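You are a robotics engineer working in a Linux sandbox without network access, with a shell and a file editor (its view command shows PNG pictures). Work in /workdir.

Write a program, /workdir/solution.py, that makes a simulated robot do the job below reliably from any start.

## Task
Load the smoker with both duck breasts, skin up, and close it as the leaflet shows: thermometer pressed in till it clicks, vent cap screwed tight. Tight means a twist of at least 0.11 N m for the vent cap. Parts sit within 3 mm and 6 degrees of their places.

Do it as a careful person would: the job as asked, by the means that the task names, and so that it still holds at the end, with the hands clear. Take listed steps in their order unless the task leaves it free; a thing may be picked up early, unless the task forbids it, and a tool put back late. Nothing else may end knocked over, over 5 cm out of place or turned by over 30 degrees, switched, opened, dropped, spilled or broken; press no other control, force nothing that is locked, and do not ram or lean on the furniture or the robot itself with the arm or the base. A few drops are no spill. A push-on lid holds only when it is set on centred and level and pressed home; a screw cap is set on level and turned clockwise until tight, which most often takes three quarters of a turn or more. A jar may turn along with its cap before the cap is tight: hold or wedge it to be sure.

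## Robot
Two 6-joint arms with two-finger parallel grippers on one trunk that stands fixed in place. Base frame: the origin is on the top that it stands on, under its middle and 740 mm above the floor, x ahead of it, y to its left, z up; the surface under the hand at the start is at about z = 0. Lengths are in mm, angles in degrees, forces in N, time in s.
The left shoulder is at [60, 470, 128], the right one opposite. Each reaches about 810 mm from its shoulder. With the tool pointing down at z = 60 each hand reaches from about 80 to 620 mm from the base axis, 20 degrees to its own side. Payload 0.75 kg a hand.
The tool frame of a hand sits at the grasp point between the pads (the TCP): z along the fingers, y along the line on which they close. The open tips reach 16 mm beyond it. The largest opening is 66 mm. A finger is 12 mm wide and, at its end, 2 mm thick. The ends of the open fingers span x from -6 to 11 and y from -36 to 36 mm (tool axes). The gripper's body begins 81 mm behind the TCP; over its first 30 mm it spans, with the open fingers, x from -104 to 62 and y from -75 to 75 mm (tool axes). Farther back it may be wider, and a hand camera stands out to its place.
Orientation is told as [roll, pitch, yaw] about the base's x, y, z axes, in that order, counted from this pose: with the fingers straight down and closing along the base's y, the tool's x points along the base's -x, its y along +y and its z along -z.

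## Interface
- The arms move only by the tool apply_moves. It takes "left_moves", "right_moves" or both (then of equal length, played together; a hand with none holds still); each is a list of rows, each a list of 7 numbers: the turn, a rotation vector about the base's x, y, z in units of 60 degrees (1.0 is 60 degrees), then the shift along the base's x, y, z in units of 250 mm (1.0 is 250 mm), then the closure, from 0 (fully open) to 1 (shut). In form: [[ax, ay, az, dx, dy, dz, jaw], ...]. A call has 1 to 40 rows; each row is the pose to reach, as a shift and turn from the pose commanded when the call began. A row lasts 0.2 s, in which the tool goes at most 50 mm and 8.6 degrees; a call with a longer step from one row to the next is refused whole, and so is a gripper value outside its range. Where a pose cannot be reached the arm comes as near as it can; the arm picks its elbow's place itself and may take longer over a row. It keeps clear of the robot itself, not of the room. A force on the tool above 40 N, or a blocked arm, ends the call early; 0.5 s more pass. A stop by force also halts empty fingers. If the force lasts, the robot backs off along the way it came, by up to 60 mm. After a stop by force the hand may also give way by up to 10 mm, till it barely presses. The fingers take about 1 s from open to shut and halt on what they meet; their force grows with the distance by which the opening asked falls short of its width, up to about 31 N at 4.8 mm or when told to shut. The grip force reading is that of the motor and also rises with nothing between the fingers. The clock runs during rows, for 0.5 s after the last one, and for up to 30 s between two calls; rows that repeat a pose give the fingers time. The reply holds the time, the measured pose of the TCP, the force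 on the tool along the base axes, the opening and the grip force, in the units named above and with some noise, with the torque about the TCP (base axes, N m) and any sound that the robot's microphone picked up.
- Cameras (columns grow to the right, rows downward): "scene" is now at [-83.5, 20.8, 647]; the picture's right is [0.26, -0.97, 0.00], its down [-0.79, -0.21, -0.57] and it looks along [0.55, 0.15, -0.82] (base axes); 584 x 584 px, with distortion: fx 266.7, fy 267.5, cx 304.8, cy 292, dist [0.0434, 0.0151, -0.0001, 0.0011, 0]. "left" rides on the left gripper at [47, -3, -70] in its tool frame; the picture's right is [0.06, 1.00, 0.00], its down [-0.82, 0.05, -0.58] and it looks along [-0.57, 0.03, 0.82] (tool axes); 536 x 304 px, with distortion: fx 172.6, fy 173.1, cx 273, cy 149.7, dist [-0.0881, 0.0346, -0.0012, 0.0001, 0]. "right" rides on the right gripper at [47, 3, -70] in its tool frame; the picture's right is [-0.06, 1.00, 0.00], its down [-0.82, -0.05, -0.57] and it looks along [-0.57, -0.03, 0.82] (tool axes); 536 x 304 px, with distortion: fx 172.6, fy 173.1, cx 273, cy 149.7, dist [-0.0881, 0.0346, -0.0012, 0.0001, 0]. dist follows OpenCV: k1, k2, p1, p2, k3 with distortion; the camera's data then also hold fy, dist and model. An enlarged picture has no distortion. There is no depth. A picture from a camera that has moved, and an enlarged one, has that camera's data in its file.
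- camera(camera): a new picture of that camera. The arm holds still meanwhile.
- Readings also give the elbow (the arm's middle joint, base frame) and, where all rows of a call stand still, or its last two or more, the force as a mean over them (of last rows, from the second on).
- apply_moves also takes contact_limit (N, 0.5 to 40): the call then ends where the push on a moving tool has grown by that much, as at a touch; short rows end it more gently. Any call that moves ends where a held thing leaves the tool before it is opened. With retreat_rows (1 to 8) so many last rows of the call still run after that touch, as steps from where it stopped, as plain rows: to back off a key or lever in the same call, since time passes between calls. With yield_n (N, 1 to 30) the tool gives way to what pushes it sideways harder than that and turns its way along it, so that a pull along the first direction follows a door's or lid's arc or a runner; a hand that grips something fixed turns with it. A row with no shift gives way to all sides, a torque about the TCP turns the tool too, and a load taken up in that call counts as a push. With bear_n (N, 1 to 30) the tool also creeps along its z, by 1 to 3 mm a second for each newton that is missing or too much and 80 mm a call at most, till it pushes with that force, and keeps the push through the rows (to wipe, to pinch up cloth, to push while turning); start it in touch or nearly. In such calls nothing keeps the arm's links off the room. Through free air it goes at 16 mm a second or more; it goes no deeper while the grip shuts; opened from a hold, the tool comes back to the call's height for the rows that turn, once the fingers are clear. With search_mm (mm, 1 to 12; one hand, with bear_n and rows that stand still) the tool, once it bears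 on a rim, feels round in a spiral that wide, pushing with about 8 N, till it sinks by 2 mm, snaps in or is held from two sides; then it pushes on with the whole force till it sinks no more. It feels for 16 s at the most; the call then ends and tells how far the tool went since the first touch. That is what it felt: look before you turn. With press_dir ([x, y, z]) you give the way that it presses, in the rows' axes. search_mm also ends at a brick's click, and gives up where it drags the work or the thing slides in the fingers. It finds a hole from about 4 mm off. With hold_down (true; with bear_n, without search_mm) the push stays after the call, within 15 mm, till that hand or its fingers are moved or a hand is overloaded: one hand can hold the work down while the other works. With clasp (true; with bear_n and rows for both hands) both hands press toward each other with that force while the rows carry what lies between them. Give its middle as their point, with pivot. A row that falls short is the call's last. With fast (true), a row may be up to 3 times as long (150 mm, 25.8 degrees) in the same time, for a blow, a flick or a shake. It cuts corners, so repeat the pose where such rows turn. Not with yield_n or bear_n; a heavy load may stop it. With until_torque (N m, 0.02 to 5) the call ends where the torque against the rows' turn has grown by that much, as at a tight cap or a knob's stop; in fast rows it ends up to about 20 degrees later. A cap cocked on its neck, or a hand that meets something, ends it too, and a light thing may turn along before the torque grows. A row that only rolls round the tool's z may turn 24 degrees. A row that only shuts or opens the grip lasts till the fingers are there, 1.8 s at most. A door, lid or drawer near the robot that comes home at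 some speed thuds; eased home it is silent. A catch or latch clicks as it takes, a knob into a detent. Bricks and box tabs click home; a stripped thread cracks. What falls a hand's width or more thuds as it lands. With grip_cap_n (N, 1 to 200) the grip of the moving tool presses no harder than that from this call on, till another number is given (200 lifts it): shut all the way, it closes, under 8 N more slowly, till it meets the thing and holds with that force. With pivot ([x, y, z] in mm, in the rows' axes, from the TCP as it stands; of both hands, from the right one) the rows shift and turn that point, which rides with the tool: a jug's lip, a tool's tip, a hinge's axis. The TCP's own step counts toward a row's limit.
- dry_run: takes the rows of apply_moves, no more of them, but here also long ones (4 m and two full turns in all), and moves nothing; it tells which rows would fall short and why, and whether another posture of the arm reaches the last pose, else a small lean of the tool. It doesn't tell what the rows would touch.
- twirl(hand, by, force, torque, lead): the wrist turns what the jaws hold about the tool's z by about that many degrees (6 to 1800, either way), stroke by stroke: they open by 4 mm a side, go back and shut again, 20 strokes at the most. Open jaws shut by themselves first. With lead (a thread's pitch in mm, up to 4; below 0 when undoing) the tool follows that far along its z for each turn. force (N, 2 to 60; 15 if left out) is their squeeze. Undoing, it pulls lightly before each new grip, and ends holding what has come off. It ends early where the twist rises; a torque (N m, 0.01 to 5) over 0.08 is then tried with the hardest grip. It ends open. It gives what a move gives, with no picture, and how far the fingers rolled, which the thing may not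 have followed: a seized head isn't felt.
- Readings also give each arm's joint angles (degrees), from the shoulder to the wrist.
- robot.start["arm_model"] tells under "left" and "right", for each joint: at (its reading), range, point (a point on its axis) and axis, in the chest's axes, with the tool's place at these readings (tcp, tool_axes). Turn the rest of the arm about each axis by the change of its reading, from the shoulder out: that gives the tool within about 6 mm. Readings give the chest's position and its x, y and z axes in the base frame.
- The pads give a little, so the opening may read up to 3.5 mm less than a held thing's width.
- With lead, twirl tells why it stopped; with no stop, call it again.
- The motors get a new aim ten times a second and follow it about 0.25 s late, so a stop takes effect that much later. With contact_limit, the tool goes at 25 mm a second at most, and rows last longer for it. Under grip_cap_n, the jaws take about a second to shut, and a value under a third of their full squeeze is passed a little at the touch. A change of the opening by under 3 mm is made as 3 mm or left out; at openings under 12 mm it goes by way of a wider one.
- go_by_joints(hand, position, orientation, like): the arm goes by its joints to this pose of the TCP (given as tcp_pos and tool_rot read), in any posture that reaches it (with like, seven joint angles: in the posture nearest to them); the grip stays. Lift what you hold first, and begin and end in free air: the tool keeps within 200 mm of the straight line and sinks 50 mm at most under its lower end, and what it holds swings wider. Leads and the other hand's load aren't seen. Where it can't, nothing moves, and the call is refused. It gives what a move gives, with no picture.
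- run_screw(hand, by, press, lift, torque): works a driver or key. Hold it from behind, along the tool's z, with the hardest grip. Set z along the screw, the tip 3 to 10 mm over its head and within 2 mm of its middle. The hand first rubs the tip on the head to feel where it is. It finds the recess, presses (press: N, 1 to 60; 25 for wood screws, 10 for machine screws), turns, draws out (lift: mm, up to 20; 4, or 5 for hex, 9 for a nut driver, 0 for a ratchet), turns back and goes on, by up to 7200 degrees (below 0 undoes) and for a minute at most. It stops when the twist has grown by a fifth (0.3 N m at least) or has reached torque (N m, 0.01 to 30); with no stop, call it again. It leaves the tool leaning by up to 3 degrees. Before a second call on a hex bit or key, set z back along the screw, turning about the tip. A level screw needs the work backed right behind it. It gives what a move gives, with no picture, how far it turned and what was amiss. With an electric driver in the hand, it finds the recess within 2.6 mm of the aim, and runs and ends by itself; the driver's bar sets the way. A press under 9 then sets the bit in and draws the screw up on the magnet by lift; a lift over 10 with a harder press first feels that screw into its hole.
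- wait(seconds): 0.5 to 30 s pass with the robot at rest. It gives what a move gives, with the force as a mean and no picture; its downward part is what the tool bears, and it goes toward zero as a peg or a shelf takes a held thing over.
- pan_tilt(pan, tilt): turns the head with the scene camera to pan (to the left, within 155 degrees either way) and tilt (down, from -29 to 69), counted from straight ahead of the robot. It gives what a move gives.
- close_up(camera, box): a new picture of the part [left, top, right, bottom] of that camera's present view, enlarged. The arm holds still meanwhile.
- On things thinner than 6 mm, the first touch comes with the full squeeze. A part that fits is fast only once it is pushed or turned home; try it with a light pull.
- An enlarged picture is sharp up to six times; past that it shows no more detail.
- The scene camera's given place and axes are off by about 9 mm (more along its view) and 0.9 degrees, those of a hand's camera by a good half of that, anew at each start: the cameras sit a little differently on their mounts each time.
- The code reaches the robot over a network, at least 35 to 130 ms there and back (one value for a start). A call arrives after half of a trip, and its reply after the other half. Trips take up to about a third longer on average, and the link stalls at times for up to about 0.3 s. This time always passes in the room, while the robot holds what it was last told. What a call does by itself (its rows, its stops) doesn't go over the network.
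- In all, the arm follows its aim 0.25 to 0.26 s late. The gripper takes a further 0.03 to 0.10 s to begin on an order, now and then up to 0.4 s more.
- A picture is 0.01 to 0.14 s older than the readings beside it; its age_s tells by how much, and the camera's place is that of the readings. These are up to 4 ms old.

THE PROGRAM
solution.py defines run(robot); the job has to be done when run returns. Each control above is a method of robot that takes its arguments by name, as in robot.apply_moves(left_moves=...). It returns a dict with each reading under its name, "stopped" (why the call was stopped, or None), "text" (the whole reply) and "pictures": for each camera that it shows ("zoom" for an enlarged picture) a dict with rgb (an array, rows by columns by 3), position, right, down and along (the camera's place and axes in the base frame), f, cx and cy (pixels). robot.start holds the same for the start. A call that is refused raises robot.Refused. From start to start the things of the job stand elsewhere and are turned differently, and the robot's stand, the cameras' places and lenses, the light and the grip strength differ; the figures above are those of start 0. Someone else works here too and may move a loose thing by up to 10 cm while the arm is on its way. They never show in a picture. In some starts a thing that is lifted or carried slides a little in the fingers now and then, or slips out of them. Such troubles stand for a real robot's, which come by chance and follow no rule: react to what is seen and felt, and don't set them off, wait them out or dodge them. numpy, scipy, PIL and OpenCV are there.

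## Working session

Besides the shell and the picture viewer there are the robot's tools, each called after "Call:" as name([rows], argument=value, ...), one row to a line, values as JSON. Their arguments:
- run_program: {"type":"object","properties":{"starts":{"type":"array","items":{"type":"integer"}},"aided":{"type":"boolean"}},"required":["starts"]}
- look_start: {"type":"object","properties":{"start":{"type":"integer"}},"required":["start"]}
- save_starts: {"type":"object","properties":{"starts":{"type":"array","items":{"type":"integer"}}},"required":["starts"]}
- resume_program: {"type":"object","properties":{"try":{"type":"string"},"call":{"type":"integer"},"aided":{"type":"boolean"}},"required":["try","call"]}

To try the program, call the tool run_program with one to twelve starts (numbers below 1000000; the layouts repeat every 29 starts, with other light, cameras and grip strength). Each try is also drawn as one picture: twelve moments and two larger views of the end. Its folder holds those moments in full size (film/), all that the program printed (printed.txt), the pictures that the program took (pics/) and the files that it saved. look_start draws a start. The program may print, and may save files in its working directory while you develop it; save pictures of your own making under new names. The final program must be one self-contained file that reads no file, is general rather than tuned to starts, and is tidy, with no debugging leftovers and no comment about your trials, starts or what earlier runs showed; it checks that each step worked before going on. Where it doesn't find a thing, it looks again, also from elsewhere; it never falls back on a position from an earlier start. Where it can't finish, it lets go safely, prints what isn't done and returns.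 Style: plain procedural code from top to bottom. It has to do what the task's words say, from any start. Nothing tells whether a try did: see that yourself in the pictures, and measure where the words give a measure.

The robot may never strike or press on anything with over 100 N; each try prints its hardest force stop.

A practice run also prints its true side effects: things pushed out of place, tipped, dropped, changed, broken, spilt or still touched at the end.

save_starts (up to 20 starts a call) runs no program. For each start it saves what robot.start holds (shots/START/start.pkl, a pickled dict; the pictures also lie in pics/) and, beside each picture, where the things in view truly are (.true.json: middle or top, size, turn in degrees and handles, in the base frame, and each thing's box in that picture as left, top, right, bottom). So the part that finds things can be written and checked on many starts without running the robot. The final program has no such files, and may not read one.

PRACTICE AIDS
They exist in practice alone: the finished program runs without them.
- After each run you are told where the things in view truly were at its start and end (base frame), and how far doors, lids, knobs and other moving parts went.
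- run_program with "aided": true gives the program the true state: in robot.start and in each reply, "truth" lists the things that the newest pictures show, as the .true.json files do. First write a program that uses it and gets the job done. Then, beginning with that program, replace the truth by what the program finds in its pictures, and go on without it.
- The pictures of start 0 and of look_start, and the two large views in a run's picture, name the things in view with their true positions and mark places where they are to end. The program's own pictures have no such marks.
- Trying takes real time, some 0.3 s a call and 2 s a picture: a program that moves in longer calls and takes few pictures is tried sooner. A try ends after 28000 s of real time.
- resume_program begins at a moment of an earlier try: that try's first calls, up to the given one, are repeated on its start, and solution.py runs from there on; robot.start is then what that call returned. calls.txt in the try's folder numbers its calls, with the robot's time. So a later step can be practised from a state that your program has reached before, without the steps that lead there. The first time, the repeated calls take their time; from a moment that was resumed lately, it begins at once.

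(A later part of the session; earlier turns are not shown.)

```bash
cd /workdir/dev; cat src/10_base.py src/20_shapes.py src/30_belief.py
```

```text
"""Loads the stovetop smoker and closes it in the order that its leaflet shows.

Parts are found by fitting their edges to the pictures. One Kalman filter holds the parts' poses
together with the errors of the arms and cameras, so every picture also calibrates the robot.
Lengths are in mm, angles in degrees, poses are 4 x 4 matrices.
"""
import itertools

import cv2
import numpy as np

HANDS = ('left', 'right')
PARTS = ('pan', 'cup', 'puck', 'tray', 'rack', 'duck1', 'duck2', 'lid', 'thermometer', 'cap')
state = {}
inv, norm = np.linalg.inv, np.linalg.norm


# ---------------------------------------------------------------- poses

def turn(x=0.0, y=0.0, z=0.0):
    T = np.eye(4)
    T[:3, :3] = cv2.Rodrigues(np.radians([x, y, z]))[0]
    return T


def shift(x=0.0, y=0.0, z=0.0):
    T = np.eye(4)
    T[:3, 3] = x, y, z
    return T


def twist(d):
    return shift(*d[:3]) @ turn(*d[3:])


def untwist(T):
    return np.r_[T[:3, 3], np.degrees(cv2.Rodrigues(T[:3, :3])[0].ravel())]


def apart(A, B):
    """The distance and the angle between two poses."""
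    d = untwist(inv(A) @ B)
    return norm(d[:3]), norm(d[3:])


def carry(T, points):
    return points @ T[:3, :3].T + T[:3, 3]


def unit(v):
    return v / (norm(v, axis=-1, keepdims=True) + 1e-9)


def tilt_of(T):
    return np.degrees(np.arccos(np.clip(T[2, 2], -1, 1)))


def yaw_of(T):
    return np.degrees(np.arctan2(T[1, 0] - T[0, 1], T[0, 0] + T[1, 1]))


DOWN = np.diag([-1.0, 1.0, -1.0, 1.0])


# ---------------------------------------------------------------- arms

SHOULDER = {'left': np.array([60.0, 470.0, 128.0]), 'right': np.array([60.0, -470.0, 128.0])}
UPPER_ARM, FOREARM, HAND, ELBOW_BEND = 305.9, 300.0, 199.8, 11.3


def links(hand, q):
    """Poses of the elbow, the wrist and the tool."""
    elbow = shift(*SHOULDER[hand]) @ turn(z=q[0]) @ turn(y=q[1] + ELBOW_BEND) @ shift(z=UPPER_ARM)
    wrist = elbow @ turn(y=q[2] - ELBOW_BEND) @ shift(z=FOREARM) @ turn(z=q[3])
    return elbow, wrist, wrist @ turn(y=q[4]) @ turn(z=q[5]) @ shift(z=HAND)


def joints(hand, T):
    w = T[:3, 3] - HAND * T[:3, 2] - SHOULDER[hand]
    span = np.clip(norm(w), 50, UPPER_ARM + FOREARM - 0.01)
    base = np.degrees(np.arctan2(w[1], w[0]))
    upper = np.degrees(np.arctan2(np.hypot(w[0], w[1]), w[2])
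                       - np.arccos((UPPER_ARM ** 2 + span ** 2 - FOREARM ** 2) / (2 * UPPER_ARM * span)))
    bend = 180 - np.degrees(np.arccos((UPPER_ARM ** 2 + FOREARM ** 2 - span ** 2) / (2 * UPPER_ARM * FOREARM)))
    M = (turn(z=base) @ turn(y=upper + bend)).T @ T
    wrist = np.degrees([np.arctan2(M[1, 2], M[0, 2]), np.arccos(np.clip(M[2, 2], -1, 1)), np.arctan2(M[2, 1], -M[2, 0])])
    return np.r_[base, upper - ELBOW_BEND, bend + ELBOW_BEND, wrist]


def read_pose(reply, hand):
    roll, pitch, yaw = reply[hand + '_tool_rot']
    return shift(*reply[hand + '_tcp_pos']) @ turn(z=yaw) @ turn(y=pitch) @ turn(x=roll) @ DOWN


# ---------------------------------------------------------------- shapes
# A part's frame lies in the middle of its foot. A solid is (round, x, y, a, b, bottom, top, wall).
# An edge sample is a point, its direction and a radius: with a radius it is a rod's outline.

def block(a, b, bottom, top, wall=0.0, x=0.0, y=0.0):
    return False, x, y, a, b, bottom, top, wall


def drum(r, bottom, top, wall=0.0, x=0.0, b=None):
    return True, x, 0.0, r, b or r, bottom, top, wall


def line(a, b, count, radius=0.0):
    a, b = np.array(a, float), np.array(b, float)
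    t = (np.arange(count)[:, None] + 0.5) / count
    return np.c_[a + t * (b - a), np.tile(unit(b - a), (count, 1)), np.full(count, radius)]


def rod(a, b, count, radius):
    return np.vstack([line(a, b, count, radius), line(b, a, count, radius)])


def oval(a, z, count=36, x=0.0, b=None, power=2.0, radius=0.0):
    b = b or a
    t = np.linspace(0, 2 * np.pi, 721)
    curve = np.c_[np.cos(t), np.sin(t)]
    curve = curve / (abs(curve) ** power).sum(1, keepdims=True) ** (1 / power) * [a, b]
    length = np.r_[0, np.cumsum(norm(np.diff(curve, axis=0), axis=1))]
    i = np.searchsorted(length, (np.arange(count) + 0.5) / count * length[-1])
    return np.c_[curve[i] + [x, 0], np.full(count, z), unit(curve[i + 1] - curve[i - 1]), np.zeros(count), np.full(count, radius)]


def frame(a, b, z, radius=0.0, corner=10.0):
    sides = [line((s * (corner - a), -s * b, z), (s * (a - corner), -s * b, z), 18, radius) for s in (1, -1)]
    ends = [line((s * a, s * (corner - b), z), (s * a, s * (b - corner), z), 14, radius) for s in (1, -1)]
    return np.vstack(sides + ends)


def bead(a, b, top, radius):
    return np.vstack([frame(a - radius, b - radius, top - radius, s * radius) for s in (1, -1)])


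def upright(r, bottom, top, count=4, x=0.0, y=0.0):
    return rod((x, y, bottom), (x, y, top), count, r)


VENT, GROMMET = -88.3, 98.5
SOLIDS = {
    'pan': [block(119.8, 82.3, 0, 92.8, 2.4), block(118, 80, 0, 4), drum(33, 4, 9, 4.2),
            *[block(8.4, 79, 4, 30.2, x=s * 108.8) for s in (1, -1)],
            *[block(11, 35, 73, 79.3, x=s * 131) for s in (1, -1)]],
    'cup': [drum(28, 0, 15.5, 3.2), drum(26, 0, 5)],
    'puck': [drum(23.4, 0, 19)],
    'tray': [block(112.8, 75.1, 0, 11.5, 2.2), block(112, 74, 0, 3), drum(8.8, 3, 20)],
    'rack': [block(5, 22, 46, 56)],
    'duck': [drum(25, 0, 20, b=58), drum(15, 20, 26, b=45)],
    'lid': [block(120, 82.5, 7, 10.7), block(116, 78.5, 0, 7), drum(18.3, 21.5, 36), drum(9, 10, 22), drum(10.5, 10, 25, 3.7, VENT),
            drum(10, 10, 16, 7, GROMMET)],
    'cap': [drum(15.8, 0, 16.7)],
    'thermometer': [drum(22, 39, 49.7), drum(9, 33, 39), drum(2.4, 2, 33)],
    'holder': [drum(13, 0, 34)],
}
EDGES = {
    'pan': [bead(120, 82.5, 94, 1.3), frame(120, 82.5, 0), frame(100.4, 79.6, 4),
            oval(28.8, 4), oval(28.8, 8), oval(33, 4), oval(33, 10.5),
            *[line((s * x, -60, 30.2), (s * x, 60, 30.2), 14) for s in (1, -1) for x in (100.2, 116.7)],
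            *[line((s * 142, -26, 79.3), (s * 142, 26, 79.3), 8) for s in (1, -1)]],
    'cup': [oval(28, 15.7), oval(24.5, 14.9), oval(24.5, 5), oval(28, 0), upright(28, 1, 15)],
    'puck': [oval(23.4, 19), oval(23.4, 0), upright(23.4, 1, 18)],
    'tray': [bead(113, 75.3, 12.8, 1.3), frame(109.7, 72, 3.5), frame(112.6, 74.9, 0),
             oval(7.8, 20, 20, radius=1), oval(8.8, 3, 20), upright(8.8, 4, 19)],
    'rack': [bead(101.4, 65.6, 25.3, 2), rod((0, -20, 51.3), (0, 20, 51.3), 12, 5.7),
             *[rod((x, -55, 23.3), (x, 55, 23.3), 4, 1.3) for x in (np.arange(10) - 4.5) * 18.2],
             *[upright(2, 2, 19, 3, x, y) for x in (-99, 99) for y in (-55, 55)]],
    'duck': [oval(17.5, 12, 64, b=51, power=2.3, radius=10)],
    'lid': [frame(120, 82.5, 10.7), frame(120, 82.5, 7), oval(16.5, 35.3, 28, radius=2), oval(18.5, 21.8, 28), upright(18.5, 23, 34),
            oval(10.6, 25, 16, VENT), oval(6.7, 25.3, 16, VENT), oval(10.6, 10.7, 16, VENT),
            oval(10.1, 17, 16, GROMMET), oval(2.7, 16, 10, GROMMET), oval(10, 10.7, 16, GROMMET)],
    'cap': [oval(15.8, 16.7), oval(15.8, 0), upright(15.8, 1, 15)],
    'thermometer': [oval(22, 49.7), oval(22, 39), oval(19.8, 50), upright(22, 40, 49, 3), oval(9, 33, 16), upright(2.45, 6, 31, 10)],
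    'holder': [oval(13, 34, 24), oval(13, 0, 24), upright(13, 2, 32, 8)],
}
EDGES = {kind: np.vstack(pieces) for kind, pieces in EDGES.items()}


def kind_of(name):
    return name.rstrip('12')


def finger_edges(width):
    pairs = (((7, 0, 16.3), (-1.3, 0, 16), 6), ((7.3, 1.6, 16.3), (12.9, 13.4, -10.9), 14), ((-2.4, 0, 15.9), (-17.2, 4.1, -24.9), 14))
    return np.vstack([line(*[(x, s * (width / 2 + y), z) for x, y, z in (a, b)], count) for s in (1, -1) for a, b, count in pairs])


FINGER = np.array([(8.1, 0, 16.3), (-2.4, 0, 16), (7.3, 1.6, 16.3), (-2.4, 1.6, 16), (12.9, 13.4, -11), (-11, 13.4, -11),
                   (20, 22, -50), (-26, 22, -50), (20, 6, -50), (-26, 6.6, -50), (18, 24, -64), (18, 6, -64)])
CARRIAGE = np.array([(30, 12, -45), (30, 60, -45), (0, 25, -55), (0, 60, -55)])


def fingers(width, shape=FINGER):
    return [(shape + [0, width / 2, 0]) * [1, s, 1] for s in (1, -1)]


GRIPPER = [block(30, 75, -112, -81), block(26, 23, -140, -81, x=-80), block(10, 10, -92, -66, x=53), block(36, 32, -200, -112)]
BALL = unit(np.array([p for p in itertools.product((-1.0, 0.0, 1.0), repeat=3) if any(p)]))


def corners(solid):
    _, x, y, a, b, bottom, top, _ = solid
    return np.array(list(itertools.product((x - a, x + a), (y - b, y + b), (bottom, top))))


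def distance(solids, points):
    """How far points are from the solids; below zero inside them."""
    least = np.full(len(points), np.inf)
    for is_round, x, y, a, b, bottom, top, wall in solids:
        flat = abs(points[:, :2] - [x, y])
        side = (norm(flat / [a, b], axis=1) - 1) * min(a, b) if is_round else (flat - [a, b]).max(1)
        side = np.maximum(side, -side - wall) if wall else side
        least = np.minimum(least, np.maximum(side, np.maximum(bottom - points[:, 2], points[:, 2] - top)))
    return least


def passage(is_round, a, b, start, ray):
    """Where rays enter and leave an upright prism of endless height, as fractions of their length."""
    o, d = start[:2] / [a, b], ray[:, :2] / [a, b]
    if is_round:
        square = (d * d).sum(1) + 1e-12
        middle = -(d @ o) / square
        half = np.sqrt(np.maximum(middle ** 2 - (o @ o - 1) / square, 0))
        return middle - half, middle + half
    near, far = (-np.sign(d + 1e-12) - o) / (d + 1e-12), (np.sign(d + 1e-12) - o) / (d + 1e-12)
    return near.max(1), far.min(1)


def hidden(solids, eye, points):
    """Which points the solids hide from the eye."""
    ray = points - eye
    depth = np.zeros(len(points))
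    for is_round, x, y, a, b, bottom, top, wall in solids:
        start = eye - [x, y, 0]
        levels = (np.array([[bottom + 0.3], [top - 0.3]]) - eye[2]) / (ray[:, 2] + 1e-9)
        low, high = np.maximum(levels.min(0), 0), np.minimum(levels.max(0), 1)
        for sign, inset in ((1, 0.3), (-1, wall - 0.3))[:2 if wall else 1]:
            enter, leave = passage(is_round, a - inset, b - inset, start, ray)
            depth += sign * np.maximum(np.minimum(leave, high) - np.maximum(enter, low), 0)
    return depth * norm(ray, axis=1) > 0.6


def outline(edges, eye):
    """The points and directions of edge samples as seen from the eye."""
    points, along, radius = edges[:, :3], edges[:, 3:6], edges[:, 6:]
    back = eye - points
    back = back - along * (back * along).sum(1, keepdims=True)
    lean = np.clip(abs(radius) / norm(back, axis=1, keepdims=True), 0, 1)
    return points + radius * np.sqrt(1 - lean ** 2) * unit(np.cross(along, back)) + abs(radius) * lean * unit(back), along


# ---------------------------------------------------------------- belief
# An arm's errors are its joints' offsets, their play, their sag under its own weight, their sag under
# a load and its base's place.

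PLAY = np.array([0.25, 0.15, 0.2, 0.25, 0.25, 0.15])
PLAY_TRAVEL = np.array([1.5, 8.0, 8.0, 1.5, 2.0, 2.0])
SPREAD = {**{hand: np.r_[0.9, 0.9, 0.9, 2.2, 2.2, 2.2, PLAY, 0.5, 0.5, 0.4, 0.4, 0.0, 1.5, 1.5, 1.0] for hand in HANDS},
          **{hand + ' camera': np.r_[4.5, 4.5, 4.5, 0.4, 0.4, 0.4] for hand in HANDS},
          'scene camera': np.r_[5.0, 5.0, 10.0, 0.7, 0.7, 0.7],
          **{name: np.ones(6) for name in PARTS}}
ENDS = np.cumsum([len(spread) for spread in SPREAD.values()])
SLOT = {name: np.arange(end - len(spread), end) for (name, spread), end in zip(SPREAD.items(), ENDS)}
FIT_NOISE = np.array([0.25, 0.25, 0.3, 0.15, 0.15, 0.1])


def camera_pose(picture):
    T = shift(*picture['position'])
    u, _, v = np.linalg.svd(np.array([picture['right'], picture['down'], picture['along']]).T)
    T[:3, :3] = u @ v
    return T


def begin(robot):
    start = robot.start
    state.clear()
    state.update(robot=robot, reply=start, lens=start['pictures'], head=camera_pose(start['pictures']['scene']),
                 errors=np.zeros(ENDS[-1]), cover=np.diag(np.concatenate(list(SPREAD.values())) ** 2),
                 poses={}, parent={}, fitted=set(), fixtures={}, heard=[], random=np.random.default_rng(0),
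                 drive={hand: dict(jaw=0.0, weight=0.0, rub=np.ones(6)) for hand in HANDS},
                 q={hand: joints(hand, read_pose(start, hand)) for hand in HANDS},
                 mount={hand: inv(read_pose(start, hand)) @ camera_pose(start['pictures'][hand]) for hand in HANDS})


def joint_errors(hand, q, errors):
    e = errors[SLOT[hand]]
    elbow, wrist, tool = links(hand, q)
    outward = np.array([np.cos(np.radians(q[0])), np.sin(np.radians(q[0])), 0])
    weight = np.cross(tool[:3, 2], [0, 0, -1])
    wrist_levers = [weight @ wrist[:3, 2], weight @ wrist[:3, 1]]
    reaches = [(a[:3, 3] - b) @ outward / 300 for a, b in ((wrist, SHOULDER[hand]), (tool, SHOULDER[hand]), (tool, elbow[:3, 3]))]
    sag = e[12:16] * [reaches[0] - 1.3, reaches[2] - 1, *wrist_levers] + e[16] * np.r_[reaches[1:], 2 * np.array(wrist_levers)]
    return e[:6] + e[6:12] + np.r_[0, sag, 0]


def where(name, errors=None):
    """The believed true pose of a hand, a camera or a part."""
    errors = state['errors'] if errors is None else errors
    e = errors[SLOT[name]]
    if name in HANDS:
        q = state['q'][name]
        return shift(*e[17:]) @ links(name, q + joint_errors(name, q, errors))[2]
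    if name == 'scene camera':
        return state['head'] @ twist(e)
    if name.endswith('camera'):
        hand = name.split()[0]
        return where(hand, errors) @ state['mount'][hand] @ twist(e)
    own = state['poses'][name] @ twist(e)
    return where(state['parent'][name], errors) @ own if state['parent'][name] else own


def holder(name):
    return state['parent'].get(name) if state['parent'].get(name) in HANDS else None


def lineage(name):
    """A thing and all that carries it."""
    parent = name.split()[0] if name.endswith('camera') else state['parent'].get(name)
    return {name} | (lineage(parent) if parent in SLOT else set())


def forget(slots):
    state['errors'][slots] = state['cover'][slots] = state['cover'][:, slots] = 0


def loosen(name, spread):
    """Trust a part's pose less: along its carrier's axes, and about the fingertips if it is held."""
    own = state['poses'][name]
    pivot = shift(z=8) if holder(name) else shift(*own[:3, 3])
    root = np.array([untwist(inv(own) @ pivot @ twist(d) @ inv(pivot) @ own) for d in np.diag(spread) / 100]).T * 100
    state['cover'][np.ix_(SLOT[name], SLOT[name])] += root @ root.T


def set_part(name, T, spread, parent=None):
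    """Believe anew that a part is at T: in a hand, on another part or loose."""
    if holder(name):
        expect_load(holder(name), 0.0)
    state['poses'][name] = inv(where(parent)) @ T if parent else T
    state['parent'][name] = parent
    forget(SLOT[name])
    loosen(name, spread)


def expect_load(hand, weight):
    slot = SLOT[hand][16]
    forget(slot)
    state['errors'][slot], state['cover'][slot, slot], state['drive'][hand]['weight'] = 0.04 * weight, (0.024 * weight) ** 2, weight


def note_joints(hand, q):
    keep = np.exp(-abs(q - state['q'][hand]) / PLAY_TRAVEL)
    i = SLOT[hand][6:12]
    state['q'][hand] = q
    state['errors'][i] *= keep
    state['cover'][i] *= keep[:, None]
    state['cover'][:, i] *= keep
    state['cover'][i, i] += (1 - keep ** 2) * PLAY ** 2


def relation(viewer, name):
    """The pose of one thing in the frame of another, and its derivative by the errors."""
    T = inv(where(viewer)) @ where(name)
    slope = np.zeros((6, ENDS[-1]))
    for key in lineage(viewer) ^ lineage(name):
        for i in SLOT[key]:
            errors = state['errors'].copy()
            errors[i] += 0.1
            slope[:, i] = untwist(inv(T) @ inv(where(viewer, errors)) @ where(name, errors)) / 0.1
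    return T, slope


def learn(slope, root, change, precision):
    """Take in a fit, which is told in units of its prior's spread (root)."""
    gain = state['cover'] @ slope.T @ inv(root).T
    state['errors'] += gain @ change
    state['cover'] -= gain @ (np.eye(6) - inv(precision)) @ gain.T
    for name in state['poses']:
        state['poses'][name] = state['poses'][name] @ twist(state['errors'][SLOT[name]])
        state['errors'][SLOT[name]] = 0


def assume_level(name, carrier, z):
    """Believe that a part rests level at this height on its carrier."""
    T, slope = relation(carrier, name)
    root = np.linalg.cholesky(slope @ state['cover'] @ slope.T + np.eye(6) * 1e-3)
    spread = np.array([1e3, 1e3, 0.4, 0.25, 0.25, 1e3])
    miss = untwist(inv(T) @ shift(*T[:2, 3], z) @ turn(z=yaw_of(T))) / spread
    weight = root / spread[:, None]
    precision = np.eye(6) + weight.T @ weight
    learn(slope, root, np.linalg.solve(precision, weight.T @ miss), precision)
```

```bash
cd /workdir/dev; cat src/40_fit.py src/45_find.py src/50_move.py
```

```text
# ---------------------------------------------------------------- fitting edges to pictures

def project(picture, points):
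    return points[..., :2] / np.maximum(points[..., 2:], 1) * picture['f'] + [picture['cx'], picture['cy']]


def gradients(picture):
    if 'gradients' not in picture:
        image = cv2.GaussianBlur(np.log(picture['rgb'].astype(np.float32) + 20), (0, 0), 0.9)
        picture['gradients'] = cv2.Sobel(image, -1, 1, 0, scale=1 / 8), cv2.Sobel(image, -1, 0, 1, scale=1 / 8)
    return picture['gradients']


def robot_mask(picture, camera):
    """Where the robot fills the picture."""
    mask = np.zeros(picture['rgb'].shape[:2], np.uint8)
    view = inv(where(camera + ' camera'))
    for hand in HANDS:
        tool = where(hand)
        width = state['reply'][hand + '_width']
        lumps = [carry(tool, finger) for finger in fingers(width) + fingers(width, CARRIAGE)]
        if hand != camera:
            elbow, wrist, _ = links(hand, state['q'][hand])
            bones = SHOULDER[hand] * [1, 1, 0], SHOULDER[hand], elbow[:3, 3], wrist[:3, 3], carry(tool, np.array([0, 0, -130]))
            lumps += [carry(tool, corners(solid)) for solid in GRIPPER]
            lumps += [np.vstack([a + BALL * r, b + BALL * r]) for a, b, r in zip(bones, bones[1:], (70, 45, 48, 48))]
        for lump in lumps:
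            points = carry(view, lump)
            points = points[points[:, 2] > 5]
            if len(points) > 2:
                cv2.fillConvexPoly(mask, cv2.convexHull(np.clip(project(picture, points), -2e4, 2e4).astype(np.int32)), 1)
    return cv2.dilate(mask, np.ones((7, 7), np.uint8)) > 0


def edge_candidates(picture, pixels, normals, reach):
    """The strongest edges across each sample: their offsets in pixels and their weights."""
    steps = np.arange(-reach - 1, reach + 2)
    tangents = normals[:, ::-1] * [1, -1]
    gx = gy = 0
    for side in (-2, 0, 2):
        grid = ((pixels + side * tangents)[:, None] + steps[:, None] * normals[:, None]).astype(np.float32)
        gx, gy = (g + cv2.remap(image, grid, None, cv2.INTER_LINEAR) / 3 for g, image in zip((gx, gy), gradients(picture)))
    across, along = (norm(gx * v[:, :1, None] + gy * v[:, 1:, None], axis=2) / 1.73 for v in (normals, tangents))
    a, b, c = across[:, :-2], across[:, 1:-1], across[:, 2:]
    strength = np.where((b > a) & (b >= c), np.maximum(b - 2 * along[:, 1:-1], 0), 0)
    offsets = steps[1:-1] + np.clip(0.5 * (a - c) / np.minimum(a - 2 * b + c, -1e-9), -0.5, 0.5)
    best = np.argsort(-strength, 1)[:, :8]
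    strength = np.take_along_axis(strength, best, 1)
    return np.take_along_axis(offsets, best, 1), strength ** 2 / (strength ** 2 + 0.015 ** 2)


def guesses(slopes, offsets, weights, blur, start, count=600):
    """Likely pose changes, each grown from a few edges drawn at random."""
    random, rows = state['random'], np.arange(count)
    mean, cover = np.tile(-start, (count, 1)), np.tile(np.eye(6), (count, 1, 1))
    odds = weights.max(1) + 1e-6
    for _ in range(10):
        i = random.choice(len(slopes), count, p=odds / odds.sum())
        gain = np.einsum('hab,hb->ha', cover, slopes[i])
        variance = (gain * slopes[i]).sum(1) + blur ** 2
        miss = offsets[i] - (slopes[i] * mean).sum(1, keepdims=True)
        merit = np.log(weights[i] + 1e-9) - 0.5 * miss ** 2 / variance[:, None] + random.gumbel(size=miss.shape)
        k = merit.argmax(1)
        trust = (merit[rows, k] > -3.5) / variance
        mean += gain * (miss[rows, k] * trust)[:, None]
        cover -= gain[:, :, None] * gain[:, None] * trust[:, None, None]
    some = slice(None, None, max(1, len(slopes) // 150))
    miss = offsets[some] - (mean @ slopes[some].T)[:, :, None]
    support = (weights[some] * np.exp(-0.5 * (miss / (1.5 * blur)) ** 2)).max(2).sum(1) * some.step
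    return list(mean[np.argsort(((mean + start) ** 2).sum(1) - support)[:12]])


def polish(slopes, offsets, weights, blur, start, change):
    rows = np.arange(len(slopes))
    for _ in range(6):
        miss = offsets - (slopes @ change)[:, None]
        match = weights * np.exp(-0.5 * (miss / blur) ** 2)
        k = match.argmax(1)
        support = match[rows, k]
        pull = slopes.T * support / (2 * blur) ** 2
        precision = pull @ slopes + np.eye(6)
        change = change + np.linalg.solve(precision, pull @ miss[rows, k] - change - start)
    return support.sum() - ((change + start) ** 2).sum(), change, support, precision


def samples(picture, edges, solids, screens, T):
    """The edge samples of a thing at T (camera frame) that the picture shows: points, pixels and normals."""
    eye = inv(T)[:3, 3]
    points, along = outline(edges, eye)
    seen = carry(T, points)
    pixels = project(picture, seen)
    size = np.array(picture['rgb'].shape[1::-1])
    ok = (seen[:, 2] > 20) & (pixels > 3).all(1) & (pixels < size - 4).all(1) & ~hidden(solids, eye, points)
    for other_solids, other in screens:
        ok &= ~hidden(other_solids, inv(other)[:3, 3], carry(inv(other), seen))
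    if 'mask' in picture:
        ok[ok] = ~picture['mask'][pixels[ok, 1].astype(int), pixels[ok, 0].astype(int)]
    tangents = unit(project(picture, carry(T, points[ok] + 0.2 * along[ok])) - pixels[ok])
    return points[ok], pixels[ok], tangents[:, ::-1] * [-1, 1]


def fit(views, T, root, solids=(), screens=(), rounds=((True, 2.5), (True, 1.6), (False, 1.2), (False, 0.9))):
    """Fit a thing near T to views (picture, edges). Gives its change, that one's precision and each sample's support."""
    total, precision, support = np.zeros(6), np.eye(6), np.zeros(0)
    for wide, blur in rounds:
        now = T @ twist(root @ total)
        found = []
        for picture, edges in views:
            points, pixels, normals = samples(picture, edges, solids, screens, now)
            if len(points) >= 8:
                moved = [project(picture, carry(T @ twist(root @ (total + step)), points)) for step in np.eye(6) * 0.02]
                slopes = ((np.array(moved) - pixels) * normals).sum(2).T / 0.02
                grain = np.hypot(1, 0.22 * picture['f'] / carry(now, points)[:, 2:])
                reach = int(min(60, 2.5 * norm(slopes, axis=1).mean() * wide + 5 * grain.mean()))
                offsets, weights = edge_candidates(picture, pixels, normals, reach)
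                found.append((slopes / grain, offsets / grain, weights))
        if not found:
            return np.zeros(6), np.eye(6), np.zeros(0)
        data = [np.vstack(column) for column in zip(*found)]
        trials = [np.zeros(6)] + (guesses(*data, blur, total) if wide else [])
        _, change, support, precision = max((polish(*data, blur, total, trial) for trial in trials), key=lambda result: result[0])
        total = total + change
    return total, precision, support


def snap(camera, box=None):
    """A new picture without distortion, of the whole view or a part of it."""
    height, width = state['lens'][camera]['rgb'].shape[:2]
    box = np.clip(box if box is not None else [0, 0, width, height], 0, [width, height] * 2)
    picture = dict(state['robot'].close_up(camera=camera, box=[int(v) for v in box])['pictures']['zoom'])
    if camera == 'scene':
        state['head'] = camera_pose(picture)
    return picture


def snap_around(camera, points, margin):
    """A picture that is enlarged round these points."""
    lens = state['lens'][camera]
    size = np.array(lens['rgb'].shape[1::-1])
    seen = carry(inv(where(camera + ' camera')), (points[:, None] + BALL * margin).reshape(-1, 3))
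    pixels = np.clip(project(lens, seen), 0, size)
    low, high = pixels.min(0), pixels.max(0)
    half = size / 2 * np.clip(((high - low) / size).max(), 1 / 6, 1)
    middle = np.clip((low + high) / 2, half, size - half)
    return snap(camera, np.r_[middle - half, middle + half])


def screens_for(name, viewer):
    view = inv(where(viewer))
    return [(SOLIDS[kind_of(other)], view @ where(other)) for other in state['poses'] if other != name]


def measure(picture, camera, name):
    """Fit a part to a picture and believe the result if its edges are there. Gives None if it is out of sight."""
    viewer, kind = camera + ' camera', kind_of(name)
    if 'mask' not in picture:
        picture['mask'] = robot_mask(picture, camera)
    T, slope = relation(viewer, name)
    root = np.linalg.cholesky(slope @ state['cover'] @ slope.T + np.diag(FIT_NOISE ** 2))
    change, precision, support = fit([(picture, EDGES[kind])], T, root, SOLIDS[kind], screens_for(name, viewer))
    if len(support) < 10:
        return None
    if support.mean() < 0.42 + 4 / len(support) or norm(change) > 5.5:
        return False if len(support) >= 30 else None
    learn(slope, root, change, precision)
    return True


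def look(camera, *names):
    """Look at parts with a camera, and tell for each whether it is about where it was expected."""
    picture = snap_around(camera, np.vstack([carry(where(name), EDGES[kind_of(name)][::4, :3]) for name in names]), 18)
    answers = []
    for name in names:
        seen = measure(picture, camera, name)
        if seen is False:
            loosen(name, [4, 0.3, 4, 1, 9, 3] if holder(name) else [5, 5, 0, 0, 0, 3] if name == 'pan' else [5, 5, 3, 3, 3, 4])
            seen = measure(picture, camera, name)
        answers.append(seen)
    return answers


def measure_fingers(hand, views):
    T, slope = relation(hand + ' camera', hand)
    root = np.linalg.cholesky(slope @ state['cover'] @ slope.T + np.diag(FIT_NOISE ** 2) / 4)
    change, precision, support = fit(views, T, root, rounds=((True, 4), (True, 2.5), (True, 1.5), (False, 1.2), (False, 0.9)))
    if support.mean() < 0.6:
        return False
    learn(slope, root, change, precision)
    return True


# ---------------------------------------------------------------- finding parts

TABLE = np.array([[-10, -680], [600, 780]])


def survey():
    """Enlarged pictures of the whole table from the head."""
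    lens = state['lens']['scene']
    ends = np.array([(x, y, z) for x, z in ((TABLE[0, 0], 0), (TABLE[1, 0], 70)) for y in TABLE[:, 1]])
    pixels = np.clip(project(lens, carry(inv(where('scene camera')), ends)), 0, lens['rgb'].shape[1::-1])
    size = 0.6 * lens['f']
    starts = [np.linspace(low, high - size, int((high - low) / (0.8 * size)) + 1) for low, high in zip(pixels.min(0), pixels.max(0))]
    return [snap('scene', [x, y, x + size, y + size]) for y in starts[1] for x in starts[0]]


# ---------------------------------------------------------------- moving
# A joint rests short of its command by its sag and, against its last motion, by its friction.

STIFFNESS = np.array([43.0, 265.0, 227.0, 10.0, 37.0, 10.4])
SAG = np.array([0, -1.08, -0.42, -0.5, -0.25, 0])
FRICTION = np.array([0.2, 0.56, 0.48, 0.2, 0.28, 0.22])
SMALLEST_STEP = np.array([0.05, 0.06, 0.06, 0.1, 0.1, 0.1])


def home(hand):
    """Go to the waiting place by the joints, after which the commanded pose is known exactly."""
    place = [260, SHOULDER[hand][1], 290]
    note_reply(state['robot'].go_by_joints(hand=hand, position=place, orientation=[0, 0, 0]))
    state['drive'][hand].update(command=joints(hand, shift(*place) @ DOWN), sense=np.zeros(6), bias=np.zeros(6))


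def note_reply(reply):
    state['reply'] = reply
    state['heard'] += [sound for sound in ('click', 'crack') if sound in reply['text'].partition('heard:')[2].partition('\n')[0]]
    for hand in HANDS:
        note_joints(hand, joints(hand, read_pose(reply, hand)))


def levers(hand, q, point=(0, 0, 0)):
    """How a point of the tool moves with each joint, in m per radian."""
    points = [carry(links(hand, q + change)[2], np.array(point, float)) for change in np.eye(7, 6, -1) * 0.1]
    return (np.array(points[1:]) - points[0]) / 1000 / np.radians(0.1)


def give(hand, q, force, point=(0, 0, 0)):
    """By how much the command has to lead the joints for the tool to push with this force."""
    return np.degrees(levers(hand, q, point) @ force / STIFFNESS)


def lag(hand, q, sense):
    elbow, wrist, tool = links(hand, q)
    outward = np.array([np.cos(np.radians(q[0])), np.sin(np.radians(q[0])), 0]) / 300
    e, w, t = ((T[:3, 3] - SHOULDER[hand]) @ outward for T in (elbow, wrist, tool))
    weight = np.cross(tool[:3, 2], [0, 0, -1])
    loads = np.array([0, 0.425 * e + 0.4 * w + 0.225 * t, 0.67 * w + 0.375 * t - 1.04 * e, weight @ wrist[:3, 2], weight @ wrist[:3, 1], 0])
    drive = state['drive'][hand]
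    rest = SAG * loads + sense * (FRICTION + [0, 0.48, 0, 0, 0, 0] * abs(loads)) * drive['rub'] + drive['bias']
    return rest + (give(hand, q, [0, 0, drive['weight']]) if drive['weight'] else 0)


def send(hand, aims, step=40.0, **options):
    """Command these joint angles in turn, in rows of at most so many mm. Tells whether all rows were played."""
    drive, rows = state['drive'][hand], []
    for a, b in zip([drive['command']] + aims, aims):
        for count in itertools.count(1):
            between = [a + (b - a) * i / count for i in range(count + 1)]
            tools = [links(hand, q)[2] for q in between]
            if all((np.array(apart(A, B)) <= [step, 8.2]).all() for A, B in zip(tools, tools[1:])):
                break
        rows += between[1:]
    while rows:
        origin, moves = links(hand, drive['command'])[2], []
        while rows and len(moves) < 40 and apart(origin, links(hand, rows[0])[2])[1] < 160:
            drive['command'] = rows.pop(0)
            T = links(hand, drive['command'])[2]
            moves.append(np.r_[untwist(T @ inv(origin))[3:] / 60, (T - origin)[:3, 3] / 250, drive['jaw']].tolist())
        note_reply(state['robot'].apply_moves(**{hand + '_moves': moves}, **options))
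        if state['reply']['stopped']:
            drive.update(command=state['q'][hand].copy(), sense=np.zeros(6), bias=np.zeros(6))
            return False
    return True


def reading_for(hand, T):
    """The joint readings at which the tool is truly at T."""
    q = joints(hand, shift(*-state['errors'][SLOT[hand]][17:]) @ T)
    return q - joint_errors(hand, q, state['errors'])


def move(hand, path, step=40.0, free=True, **options):
    """Take the tool through these true poses. In free air the joints' lag is learnt on the way."""
    drive, begun = state['drive'][hand], state['q'][hand]
    aims, last, aim, sense = [], begun, drive['command'], drive['sense']
    drive['bias'] *= np.exp(-abs(reading_for(hand, path[-1]) - begun).max() / 60)
    for T in path:
        q = reading_for(hand, T)
        going = abs(q - last) > SMALLEST_STEP
        turning = going & (np.sign(q - last) != sense)
        sense = np.where(going, np.sign(q - last), sense)
        lead = lag(hand, q, sense)
        if len(path) > 1 and not aims and turning.any():
            aims.append(np.where(turning, last + lead, aim))
        aim, last = np.where(going, q + lead, aim), np.where(going, q, last)
        aims.append(aim)
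    drive['sense'] = sense
    done = send(hand, aims, step, **options)
    if done and free:
        miss = np.clip(last - state['q'][hand], -0.5, 0.5) * (last != begun)
        drive['bias'] = np.clip(drive['bias'] + 0.35 * miss, -0.8, 0.8)
        drive['rub'] = np.clip(drive['rub'] + 0.06 * miss * sense / FRICTION, 0.7, 1.4)
    return done


def straight(A, B, spacing=12.0):
    """Poses along the straight way from A to B."""
    change = untwist(inv(A) @ B)
    count = int(max(norm(change[:3]) / spacing, norm(change[3:]) / 6)) + 1
    return [A @ twist(change * i / count) for i in range(1, count + 1)]


def glide(hand, T, **options):
    return move(hand, straight(where(hand), T), **options)


def align(hand, T, near, level=0.8, point=(0, 0, 0)):
    """Bring a point of the tool (tool frame) to its place at the pose T, sparing the coarse wrist joints."""
    point = np.array(point, float)
    for _ in range(7):
        now = where(hand)
        miss = carry(T, point) - carry(now, point)
        turned = apart(now, T)[1] > level
        if not turned and norm(miss * [1, 1, 0.5]) < near:
            return True
        if not turned:
            q = joints(hand, now)
            q[:3] += np.degrees(np.linalg.solve(levers(hand, q, point)[:3].T, miss / 1000))
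        if not glide(hand, T if turned else links(hand, q)[2]):
            return False
    return norm((carry(T, point) - carry(where(hand), point)) * [1, 1, 0.5]) < 2 * near


def set_jaw(hand, width, **options):
    drive = state['drive'][hand]
    drive['jaw'] = float(np.clip(1 - width / 66, 0, 1))
    send(hand, [drive['command']] * 2, **options)
    return state['reply'][hand + '_width']
```

```bash
cd /workdir/dev; cat src/60_plan.py src/70_act.py src/80_close.py
```

```text
# ---------------------------------------------------------------- planning

BULK = {**SOLIDS, 'rack': SOLIDS['rack'] + [block(101.5, 65.5, 0, 25.5)]}
ROBOT_PARTS = [(True, 0, 0, 45, 45, 0, 700, 0), *[(True, 50, y, 95, 95, 0, 130, 0) for y in (-470, 470)]]
# Per kind: the height of the fingertips on the part, its width there and the squeeze.
GRIPS = {'cup': (7.5, 56, 20), 'puck': (11.2, 46.8, 20), 'tray': (6, 17.8, 200), 'rack': (42, 11.4, 200), 'duck': (3, 55, 6),
         'lid': (14, 37, 200), 'cap': (4, 31.6, 20), 'thermometer': (37, 44, 200)}
SEATS = {'cup': ('pan', 0, 4), 'puck': ('pan', 0, 9.2), 'tray': ('pan', 0, 30.4), 'rack': ('pan', 0, 33.8), 'duck': ('pan', 50, 62),
         'lid': ('pan', 0, 87.2), 'cap': ('lid', VENT, 15.5), 'thermometer': ('lid', GROMMET, -16.5)}
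ROUND = ('cup', 'puck', 'cap', 'thermometer')


def gripper_cloud(width):
    """Points on the gripper, each with the room that it needs."""
    points = []
    for solid in GRIPPER:
        ends = corners(solid)
        points += [line(a, b, int(norm(a - b) / 14) + 1)[:, :3] for a, b in itertools.combinations(ends, 2) if (a != b).sum() == 1] + [ends]
    for finger in fingers(width):
        points += [line(finger[i], finger[j], 7)[:, :3] for i, j in ((2, 4), (3, 5), (4, 6), (5, 7), (0, 8), (1, 9), (6, 10))] + [finger]
    points = np.vstack(points)
    return np.c_[points, np.interp(points[:, 2], [-80, -30, 8], [7, 3, 0])]


def clearance(cloud, poses, ignored=()):
    """The least room that a cloud has to spare at these poses."""
    points = np.vstack([carry(T, cloud[:, :3]) for T in poses])
    least = np.minimum(points[:, 2], distance(ROBOT_PARTS, points))
    things = [(BULK[kind_of(name)], where(name)) for name in state['poses'] if name not in ignored]
    for solids, T in things + list(state['fixtures'].values()):
        least = np.minimum(least, distance(solids, carry(inv(T), points)))
    return (least - np.tile(cloud[:, 3], len(poses))).min()


def strain(hand, T):
    """A cost for the arm's posture at T; endless where it can't be taken."""
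    span = norm(T[:3, 3] - HAND * T[:3, 2] - SHOULDER[hand])
    if not 170 < span < 594:
        return np.inf
    q = joints(hand, T) - state['errors'][SLOT[hand][:6]]
    spare = np.minimum(q - [-140, -100, 15, -120, 12, -166], [140, 67, 172, 120, 122, 166] - q)
    return np.inf if spare.min() < 0 else (np.maximum(15 - spare, 0) ** 2).sum() / 100 + (max(span - 560, 0) / 18) ** 2 + abs(q[5]) / 200


def grasp_pose(kind, azimuth, lean, roll=0.0):
    """The tool's pose in the part's frame."""
    tips, width, _ = GRIPS[kind]
    T = turn(z=azimuth) @ turn(x=roll) @ turn(y=lean) @ DOWN @ shift(0 if kind == 'cap' else -2, 0, -10)
    if kind == 'rack':
        return shift(z=51.3) @ T
    return shift(z=tips - carry(T, FINGER[:2])[:, 2].min()) @ T


def grasps(kind):
    azimuths = (-90, 90) if kind in ('duck', 'rack') else range(0, 360, 15)
    rolls = (0, -10, 10, -20, 20, -30, 30) if kind == 'rack' else (0,)
    return [(grasp_pose(kind, azimuth, lean, roll), (np.hypot(lean, roll) / 18) ** 2)
            for azimuth in azimuths for lean in range(-48, 49, 8) for roll in rolls]


def seats(name):
    """The poses, in the frame of the part that carries it, at which a part counts as being in its place."""
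    kind = kind_of(name)
    _, x, z = SEATS[kind]
    sides = [x]
    if kind == 'duck':
        taken = [(inv(where('pan')) @ where(other))[0, 3] for other in state['fitted'] if kind_of(other) == 'duck' and other != name]
        sides = [side for side in (x, -x) if all(side * other < 0 for other in taken)]
    return [shift(side, 0, z) @ turn(z=yaw) for side in sides for yaw in range(0, 360, 15 if kind in ROUND else 180)]


def hover_height(name, T):
    """How far a part has to be lifted from the pose T to pass over the pan."""
    top, least = {'cap': (112, 30), 'thermometer': (112, 50)}.get(name, (94, 30))
    over_pan = distance([block(140, 100, -10, 200)], carry(inv(where('pan')), T[None, :3, 3]))[0] < 0
    return max(top + 8 - T[2, 3], 20) if over_pan else least


def pick_cost(name, hand, grasp):
    T = where(name) @ grasp
    return max(strain(hand, T), strain(hand, shift(z=hover_height(name, where(name))) @ T), strain(hand, T @ shift(z=-45))) + (tilt_of(T @ DOWN) / 30) ** 2


def put_cost(name, hand, grasp, target):
    return max(strain(hand, shift(z=z) @ target @ grasp) for z in (0, hover_height(name, target)))


def openings(kind):
    """How far the jaws open to take a part and to leave it."""
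    width = GRIPS[kind][1]
    return min(width + 24, 66), width + (6 if kind == 'duck' else 10)


def best_ways(name, hands, choices, targets):
    """The free ways (cost, hand, grasp, target's number) to take a part and put it at one of the targets, cheapest first."""
    kind, ways, known = kind_of(name), [], {}
    for hand, (grasp, effort) in itertools.product(hands, choices):
        taking = 0 if holder(name) else pick_cost(name, hand, grasp)
        for number, (target, extra) in enumerate(targets if taking < np.inf else ()):
            key = hand, (np.round(target @ grasp, 1) + 0.0).tobytes()
            if key not in known:
                known[key] = put_cost(name, hand, grasp, target)
            if known[key] + extra < np.inf:
                ways.append((effort + taking + known[key] + extra, hand, grasp, number))
    wide, narrow = (gripper_cloud(width) for width in openings(kind))
    rated = []
    for cost, hand, grasp, number in sorted(ways, key=lambda way: way[0]):
        if rated and cost > min(way[0] for way in rated):
            break
        take, leave = where(name) @ grasp, targets[number][0] @ grasp
        checks = [(narrow, [shift(z=z) @ leave for z in (0, 15, 30, 50)], (name,))]
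        if not holder(name):
            checks.append((wide, [take @ shift(z=-z) for z in (0, 20, 45)] + [shift(z=30) @ take], ()))
        for cloud, poses, ignored in checks:
            key = (np.round(poses[0], 1) + 0.0).tobytes()
            if key not in known:
                known[key] = clearance(cloud, poses, ignored)
            cost += np.inf if known[key] < -0.5 else 0
        if cost < np.inf:
            rated.append((cost, hand, grasp, number))
    return sorted(rated, key=lambda way: way[0])


def within_reach(hand, T):
    """T, drawn toward the shoulder as far as the arm needs it."""
    wrist = T[:3, 3] - HAND * T[:3, 2] - SHOULDER[hand]
    radius = norm(wrist[:2])
    allowed = np.clip(radius, 120, np.sqrt(596 ** 2 - wrist[2] ** 2))
    return shift(*wrist[:2] * (allowed / radius - 1)) @ T


def travel(hand, goal):
    """Take the tool, with what it holds, to a pose in free air by a way that touches nothing."""
    start, goal = where(hand), within_reach(hand, goal)
    held = [name for name in state['poses'] if holder(name) == hand]
    cloud = gripper_cloud(state['reply'][hand + '_width'])[::2]
    for name in held:
        points = carry(inv(start) @ where(name), EDGES[kind_of(name)][::3, :3])
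        cloud = np.vstack([cloud, np.c_[points, np.zeros(len(points))]])
    needed = min(15, clearance(cloud, [start, goal], held) - 2)
    routes = []
    for height, bow in itertools.product((0, 130, 160, 190, 230, 290), (0, 0.5, 1)):
        A, B = (within_reach(hand, shift(z=max(height - T[2, 3], 0)) @ T) for T in (start, goal))
        qa, qb = joints(hand, A), joints(hand, B)
        count = int(max(apart(A, B)[0] / 32, abs(qb - qa).max() / 6)) + 2
        route = straight(start, A, 25) if apart(start, A)[0] > 1 else []
        for s in np.arange(1, count + 1) / count:
            s = s - np.sin(2 * np.pi * s) / 16
            T = links(hand, qa + (qb - qa) * s)[2]
            T[:3, 3] = (A + (B - A) * s)[:3, 3]
            T[0, 3] += bow * np.sin(np.pi * s) * (320 - T[0, 3])
            route.append(within_reach(hand, T))
        route += straight(B, goal, 25) if apart(B, goal)[0] > 1 else []
        routes.append((min(clearance(cloud, route[1:-1] or route, held), needed), route))
        if routes[-1][0] >= needed:
            break
    return move(hand, max(routes, key=lambda entry: entry[0])[1], step=48)


def park(hand):
    if apart(where(hand), shift(260, SHOULDER[hand][1], 290) @ DOWN)[0] > 50:
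        travel(hand, shift(260, SHOULDER[hand][1], 290) @ DOWN)
        home(hand)


def make_room(hand):
    """Send the other hand to its waiting place."""
    park(HANDS[hand == 'left'])


# ---------------------------------------------------------------- taking and putting

# Per kind: the heights over its seat of the last pause and of the release, and its weight.
LOWERING = {'cup': (9, -0.5, 0.8), 'puck': (14, -0.5, 0.2), 'tray': (5, 1, 4), 'rack': (5, 1, 2), 'duck': (7, 2, 2),
            'lid': (11, -0.5, 4), 'cap': (12, -0.5, 0.3), 'thermometer': (37, 21, 0.5)}
UNGUIDED = ('tray', 'rack', 'duck')


def calibrate_fingers(hand):
    """Find the hand camera's place from the fingers' edges."""
    views = []
    for width in (26, 66):
        edges = finger_edges(set_jaw(hand, width))
        views += [(snap(hand, box), edges) for box in (None, (170, 90, 375, 207))]
    state['mount'][hand] = inv(read_pose(state['reply'], hand)) @ camera_pose(views[-1][0])
    return measure_fingers(hand, views)


def holds(name):
    width = GRIPS[kind_of(name)][1]
    return holder(name) is not None and abs(state['reply'][holder(name) + '_width'] - width + 1.5) < 4.5


def close_in(name, hand, grasp):
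    """Bring the open fingers round a part under the hand's camera. Fails if the part isn't there any more."""
    travel(hand, where(name) @ grasp @ shift(z=-70))
    set_jaw(hand, openings(kind_of(name))[0])
    if not all(look(hand, name)):
        return False
    for _ in range(3):
        align(hand, where(name) @ grasp @ shift(z=-32), 1.5, 1.5)
        loosen(name, [1, 1, 0.3, 0.3, 0.3, 1])
        if not all(look(hand, name)):
            return False
        if apart(where(hand), where(name) @ grasp @ shift(z=-32))[0] < 2.5:
            break
    glide(hand, where(name) @ grasp, step=12, free=False)
    if not all(look(hand, name)):
        return False
    goal = where(name) @ grasp
    if apart(where(hand), goal)[0] > 1.5:
        align(hand, shift(z=where(hand)[2, 3] - goal[2, 3]) @ goal, 1.2, 2.5)
    return True


def take(name, hand, grasp, lift):
    if not close_in(name, hand, grasp):
        return False
    set_jaw(hand, 0, grip_cap_n=GRIPS[kind_of(name)][2])
    set_part(name, where(name), [1.2, 1.2, 1.0, 2, 2.5, 2], hand)
    if holds(name):
        expect_load(hand, LOWERING[kind_of(name)][2])
        glide(hand, within_reach(hand, shift(z=lift) @ where(hand)), step=14)
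    return holds(name) and look(hand, name)[0] is not False


def offset(name, target):
    """How far a part is from its target: sideways, upward and by angle."""
    T = inv(target) @ where(name)
    return norm(T[:2, 3]), T[2, 3], tilt_of(T) if kind_of(name) in ROUND else apart(target, where(name))[1]


def rise(hand, height):
    glide(hand, within_reach(hand, shift(z=height) @ where(hand)), step=14)


def let_go(name, carrier=None):
    hand = holder(name)
    set_part(name, where(name), [2, 2, 2, 2, 2, 1.5], carrier)
    set_jaw(hand, openings(kind_of(name))[1], grip_cap_n=200)
    rise(hand, max(hover_height(name, where(name)), 40))


def watch(name, carrier):
    """Look at a held part and at its carrier. Tells whether both are about where they were expected."""
    loosen(name, [0.6, 0.1, 0.6, 0.2, 1.2, 0.4])
    answers = list(zip(look(holder(name), carrier, name), look('scene', carrier, name)))
    return all(any(pair) for pair in answers)


def steer(name, carrier, seat, lift, near):
    """Bring a held part to this height over its seat, which is given in the carrier's frame."""
    hand = holder(name)
    for _ in range(5):
        goal = shift(z=lift) @ where(carrier) @ seat @ inv(state['poses'][name])
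        align(hand, goal, near * 0.7, 1.5 if kind_of(name) in ROUND else 0.8, state['poses'][name][:3, 3])
        if not (holds(name) and watch(name, carrier)):
            return False
        side, up, angle = offset(name, where(carrier) @ seat)
        if side < near and abs(up - lift) < 2 * near and angle < 2:
            break
    return side < 2 * near


def put(name, carrier, seat):
    """Lower a held part on to its seat."""
    hand, (pause, release, _) = holder(name), LOWERING[kind_of(name)]

    def goal(lift):
        return shift(z=lift) @ where(carrier) @ seat @ inv(state['poses'][name])

    hover = hover_height(name, where(carrier) @ seat)
    travel(hand, goal(hover))
    if not (holds(name) and watch(name, carrier) and steer(name, carrier, seat, hover, 1.6)):
        return False
    for _ in range(4):
        glide(hand, goal(pause), step=12)
        if not steer(name, carrier, seat, pause, 0.9):
            return False
        if kind_of(name) in UNGUIDED:
            return steer(name, carrier, seat, release, 0.9)
        for sway in (0, 1.5, 2.5):
            bottom = goal(release - sway)
            round_about = [shift(sway * np.cos(a), sway * np.sin(a)) @ bottom for a in np.arange(14) * np.pi / 6 if sway]
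            move(hand, straight(where(hand), bottom) + round_about + [bottom] * bool(sway), step=6, free=False)
            if not (holds(name) and watch(name, carrier)):
                return False
            side, up, angle = offset(name, where(carrier) @ seat)
            if side < 2.5 and up < release + 3.5:
                return True
            if side > 3.5:
                break
    return False


# ---------------------------------------------------------------- pressing and screwing

def easiest(poses):
    """Of tool poses with their costs, the hand and the pose that are easiest to reach from above."""
    cost, hand, number = min((extra + max(strain(hand, T), strain(hand, shift(z=40) @ T)), hand, number)
                             for hand in HANDS for number, (T, extra) in enumerate(poses))
    return (hand, number) if cost < np.inf else (None, None)


def press_thermometer():
    """Push the dial straight down with the shut fingertips till it clicks."""
    name = 'thermometer'
    ways = [turn(z=azimuth) @ turn(y=lean) @ DOWN for azimuth in range(0, 360, 15) for lean in range(-42, 43, 4) if abs(lean) > 5]
    tips = [min(FINGER[:2], key=lambda corner: carry(way, corner)[2]) for way in ways]

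    def pose(number):
        return shift(*carry(where(name), np.array([0, 0, 49.7]))) @ ways[number] @ shift(*-tips[number])

    hand, number = easiest([(pose(i), (tilt_of(way @ DOWN) / 12) ** 2) for i, way in enumerate(ways)])
    if hand is None:
        return False
    tip = tips[number]
    make_room(hand)
    travel(hand, shift(z=40) @ pose(number))
    set_jaw(hand, 66)
    if not all(seen is not False for seen in look(hand, 'lid', name)):
        return False
    set_jaw(hand, 0, grip_cap_n=200)
    align(hand, shift(z=5) @ pose(number), 1.0, 2.0, tip)
    glide(hand, shift(z=-2) @ pose(number), step=5, free=False)
    state['heard'].clear()
    force, sense = 5, state['drive'][hand]['sense']
    for _ in range(30):
        q, height = state['q'][hand], carry(where(hand), tip)[2]
        if not send(hand, [q + lag(hand, q, sense) + give(hand, q, [0, 0, -force], tip)], step=8) or 'click' in state['heard']:
            break
        force += 3 * (height - carry(where(hand), tip)[2] < 1.5)
        if force > 36:
            break
    rise(hand, 45)
    set_jaw(hand, 66)
    loosen(name, [1, 1, 12, 2, 2, 1])
    look(hand, 'lid', name)
    return 'click' in state['heard']


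def twist_felt(hand):
    return -np.array(state['reply'][hand + '_moment']) @ where(hand)[:3, 2]


def tighten_cap():
    """Turn the cap clockwise, stroke by stroke, till it is tight."""
    name = 'cap'
    ways = [grasp_pose(name, azimuth, 0) for azimuth in range(0, 360, 5)]
    set_part(name, shift(*where(name)[:3, 3]), [1, 1, 1, 0.5, 0.5, 0], 'lid')
    rated = [(strain(hand, where(name) @ way) + abs(joints(hand, where(name) @ way)[5] + 145) / 10, hand, i) for hand in HANDS for i, way in enumerate(ways)]
    cost, hand, number = min(rated)
    make_room(hand)
    if cost == np.inf or not close_in(name, hand, ways[number]):
        return False
    for _ in range(9):
        set_jaw(hand, 0, grip_cap_n=state.get('squeeze', 20))
        while state['q'][hand][5] < 148:
            send(hand, [state['drive'][hand]['command'] + [0, 0, 0, 0, 0, 8]])
            if state['hook'](hand):
                break
        else:
            set_jaw(hand, 50, grip_cap_n=200)
            send(hand, [state['drive'][hand]['command'] + [0, 0, 0, 0, 0, -145 - state['q'][hand][5]]])
            loosen(name, [0.5, 0.5, 1, 0.3, 0.3, 0])
            look(hand, name)
            align(hand, where(name) @ ways[number], 1.2, 2.0)
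            continue
        break
    set_jaw(hand, 50, grip_cap_n=200)
    rise(hand, 45)
    return True
```

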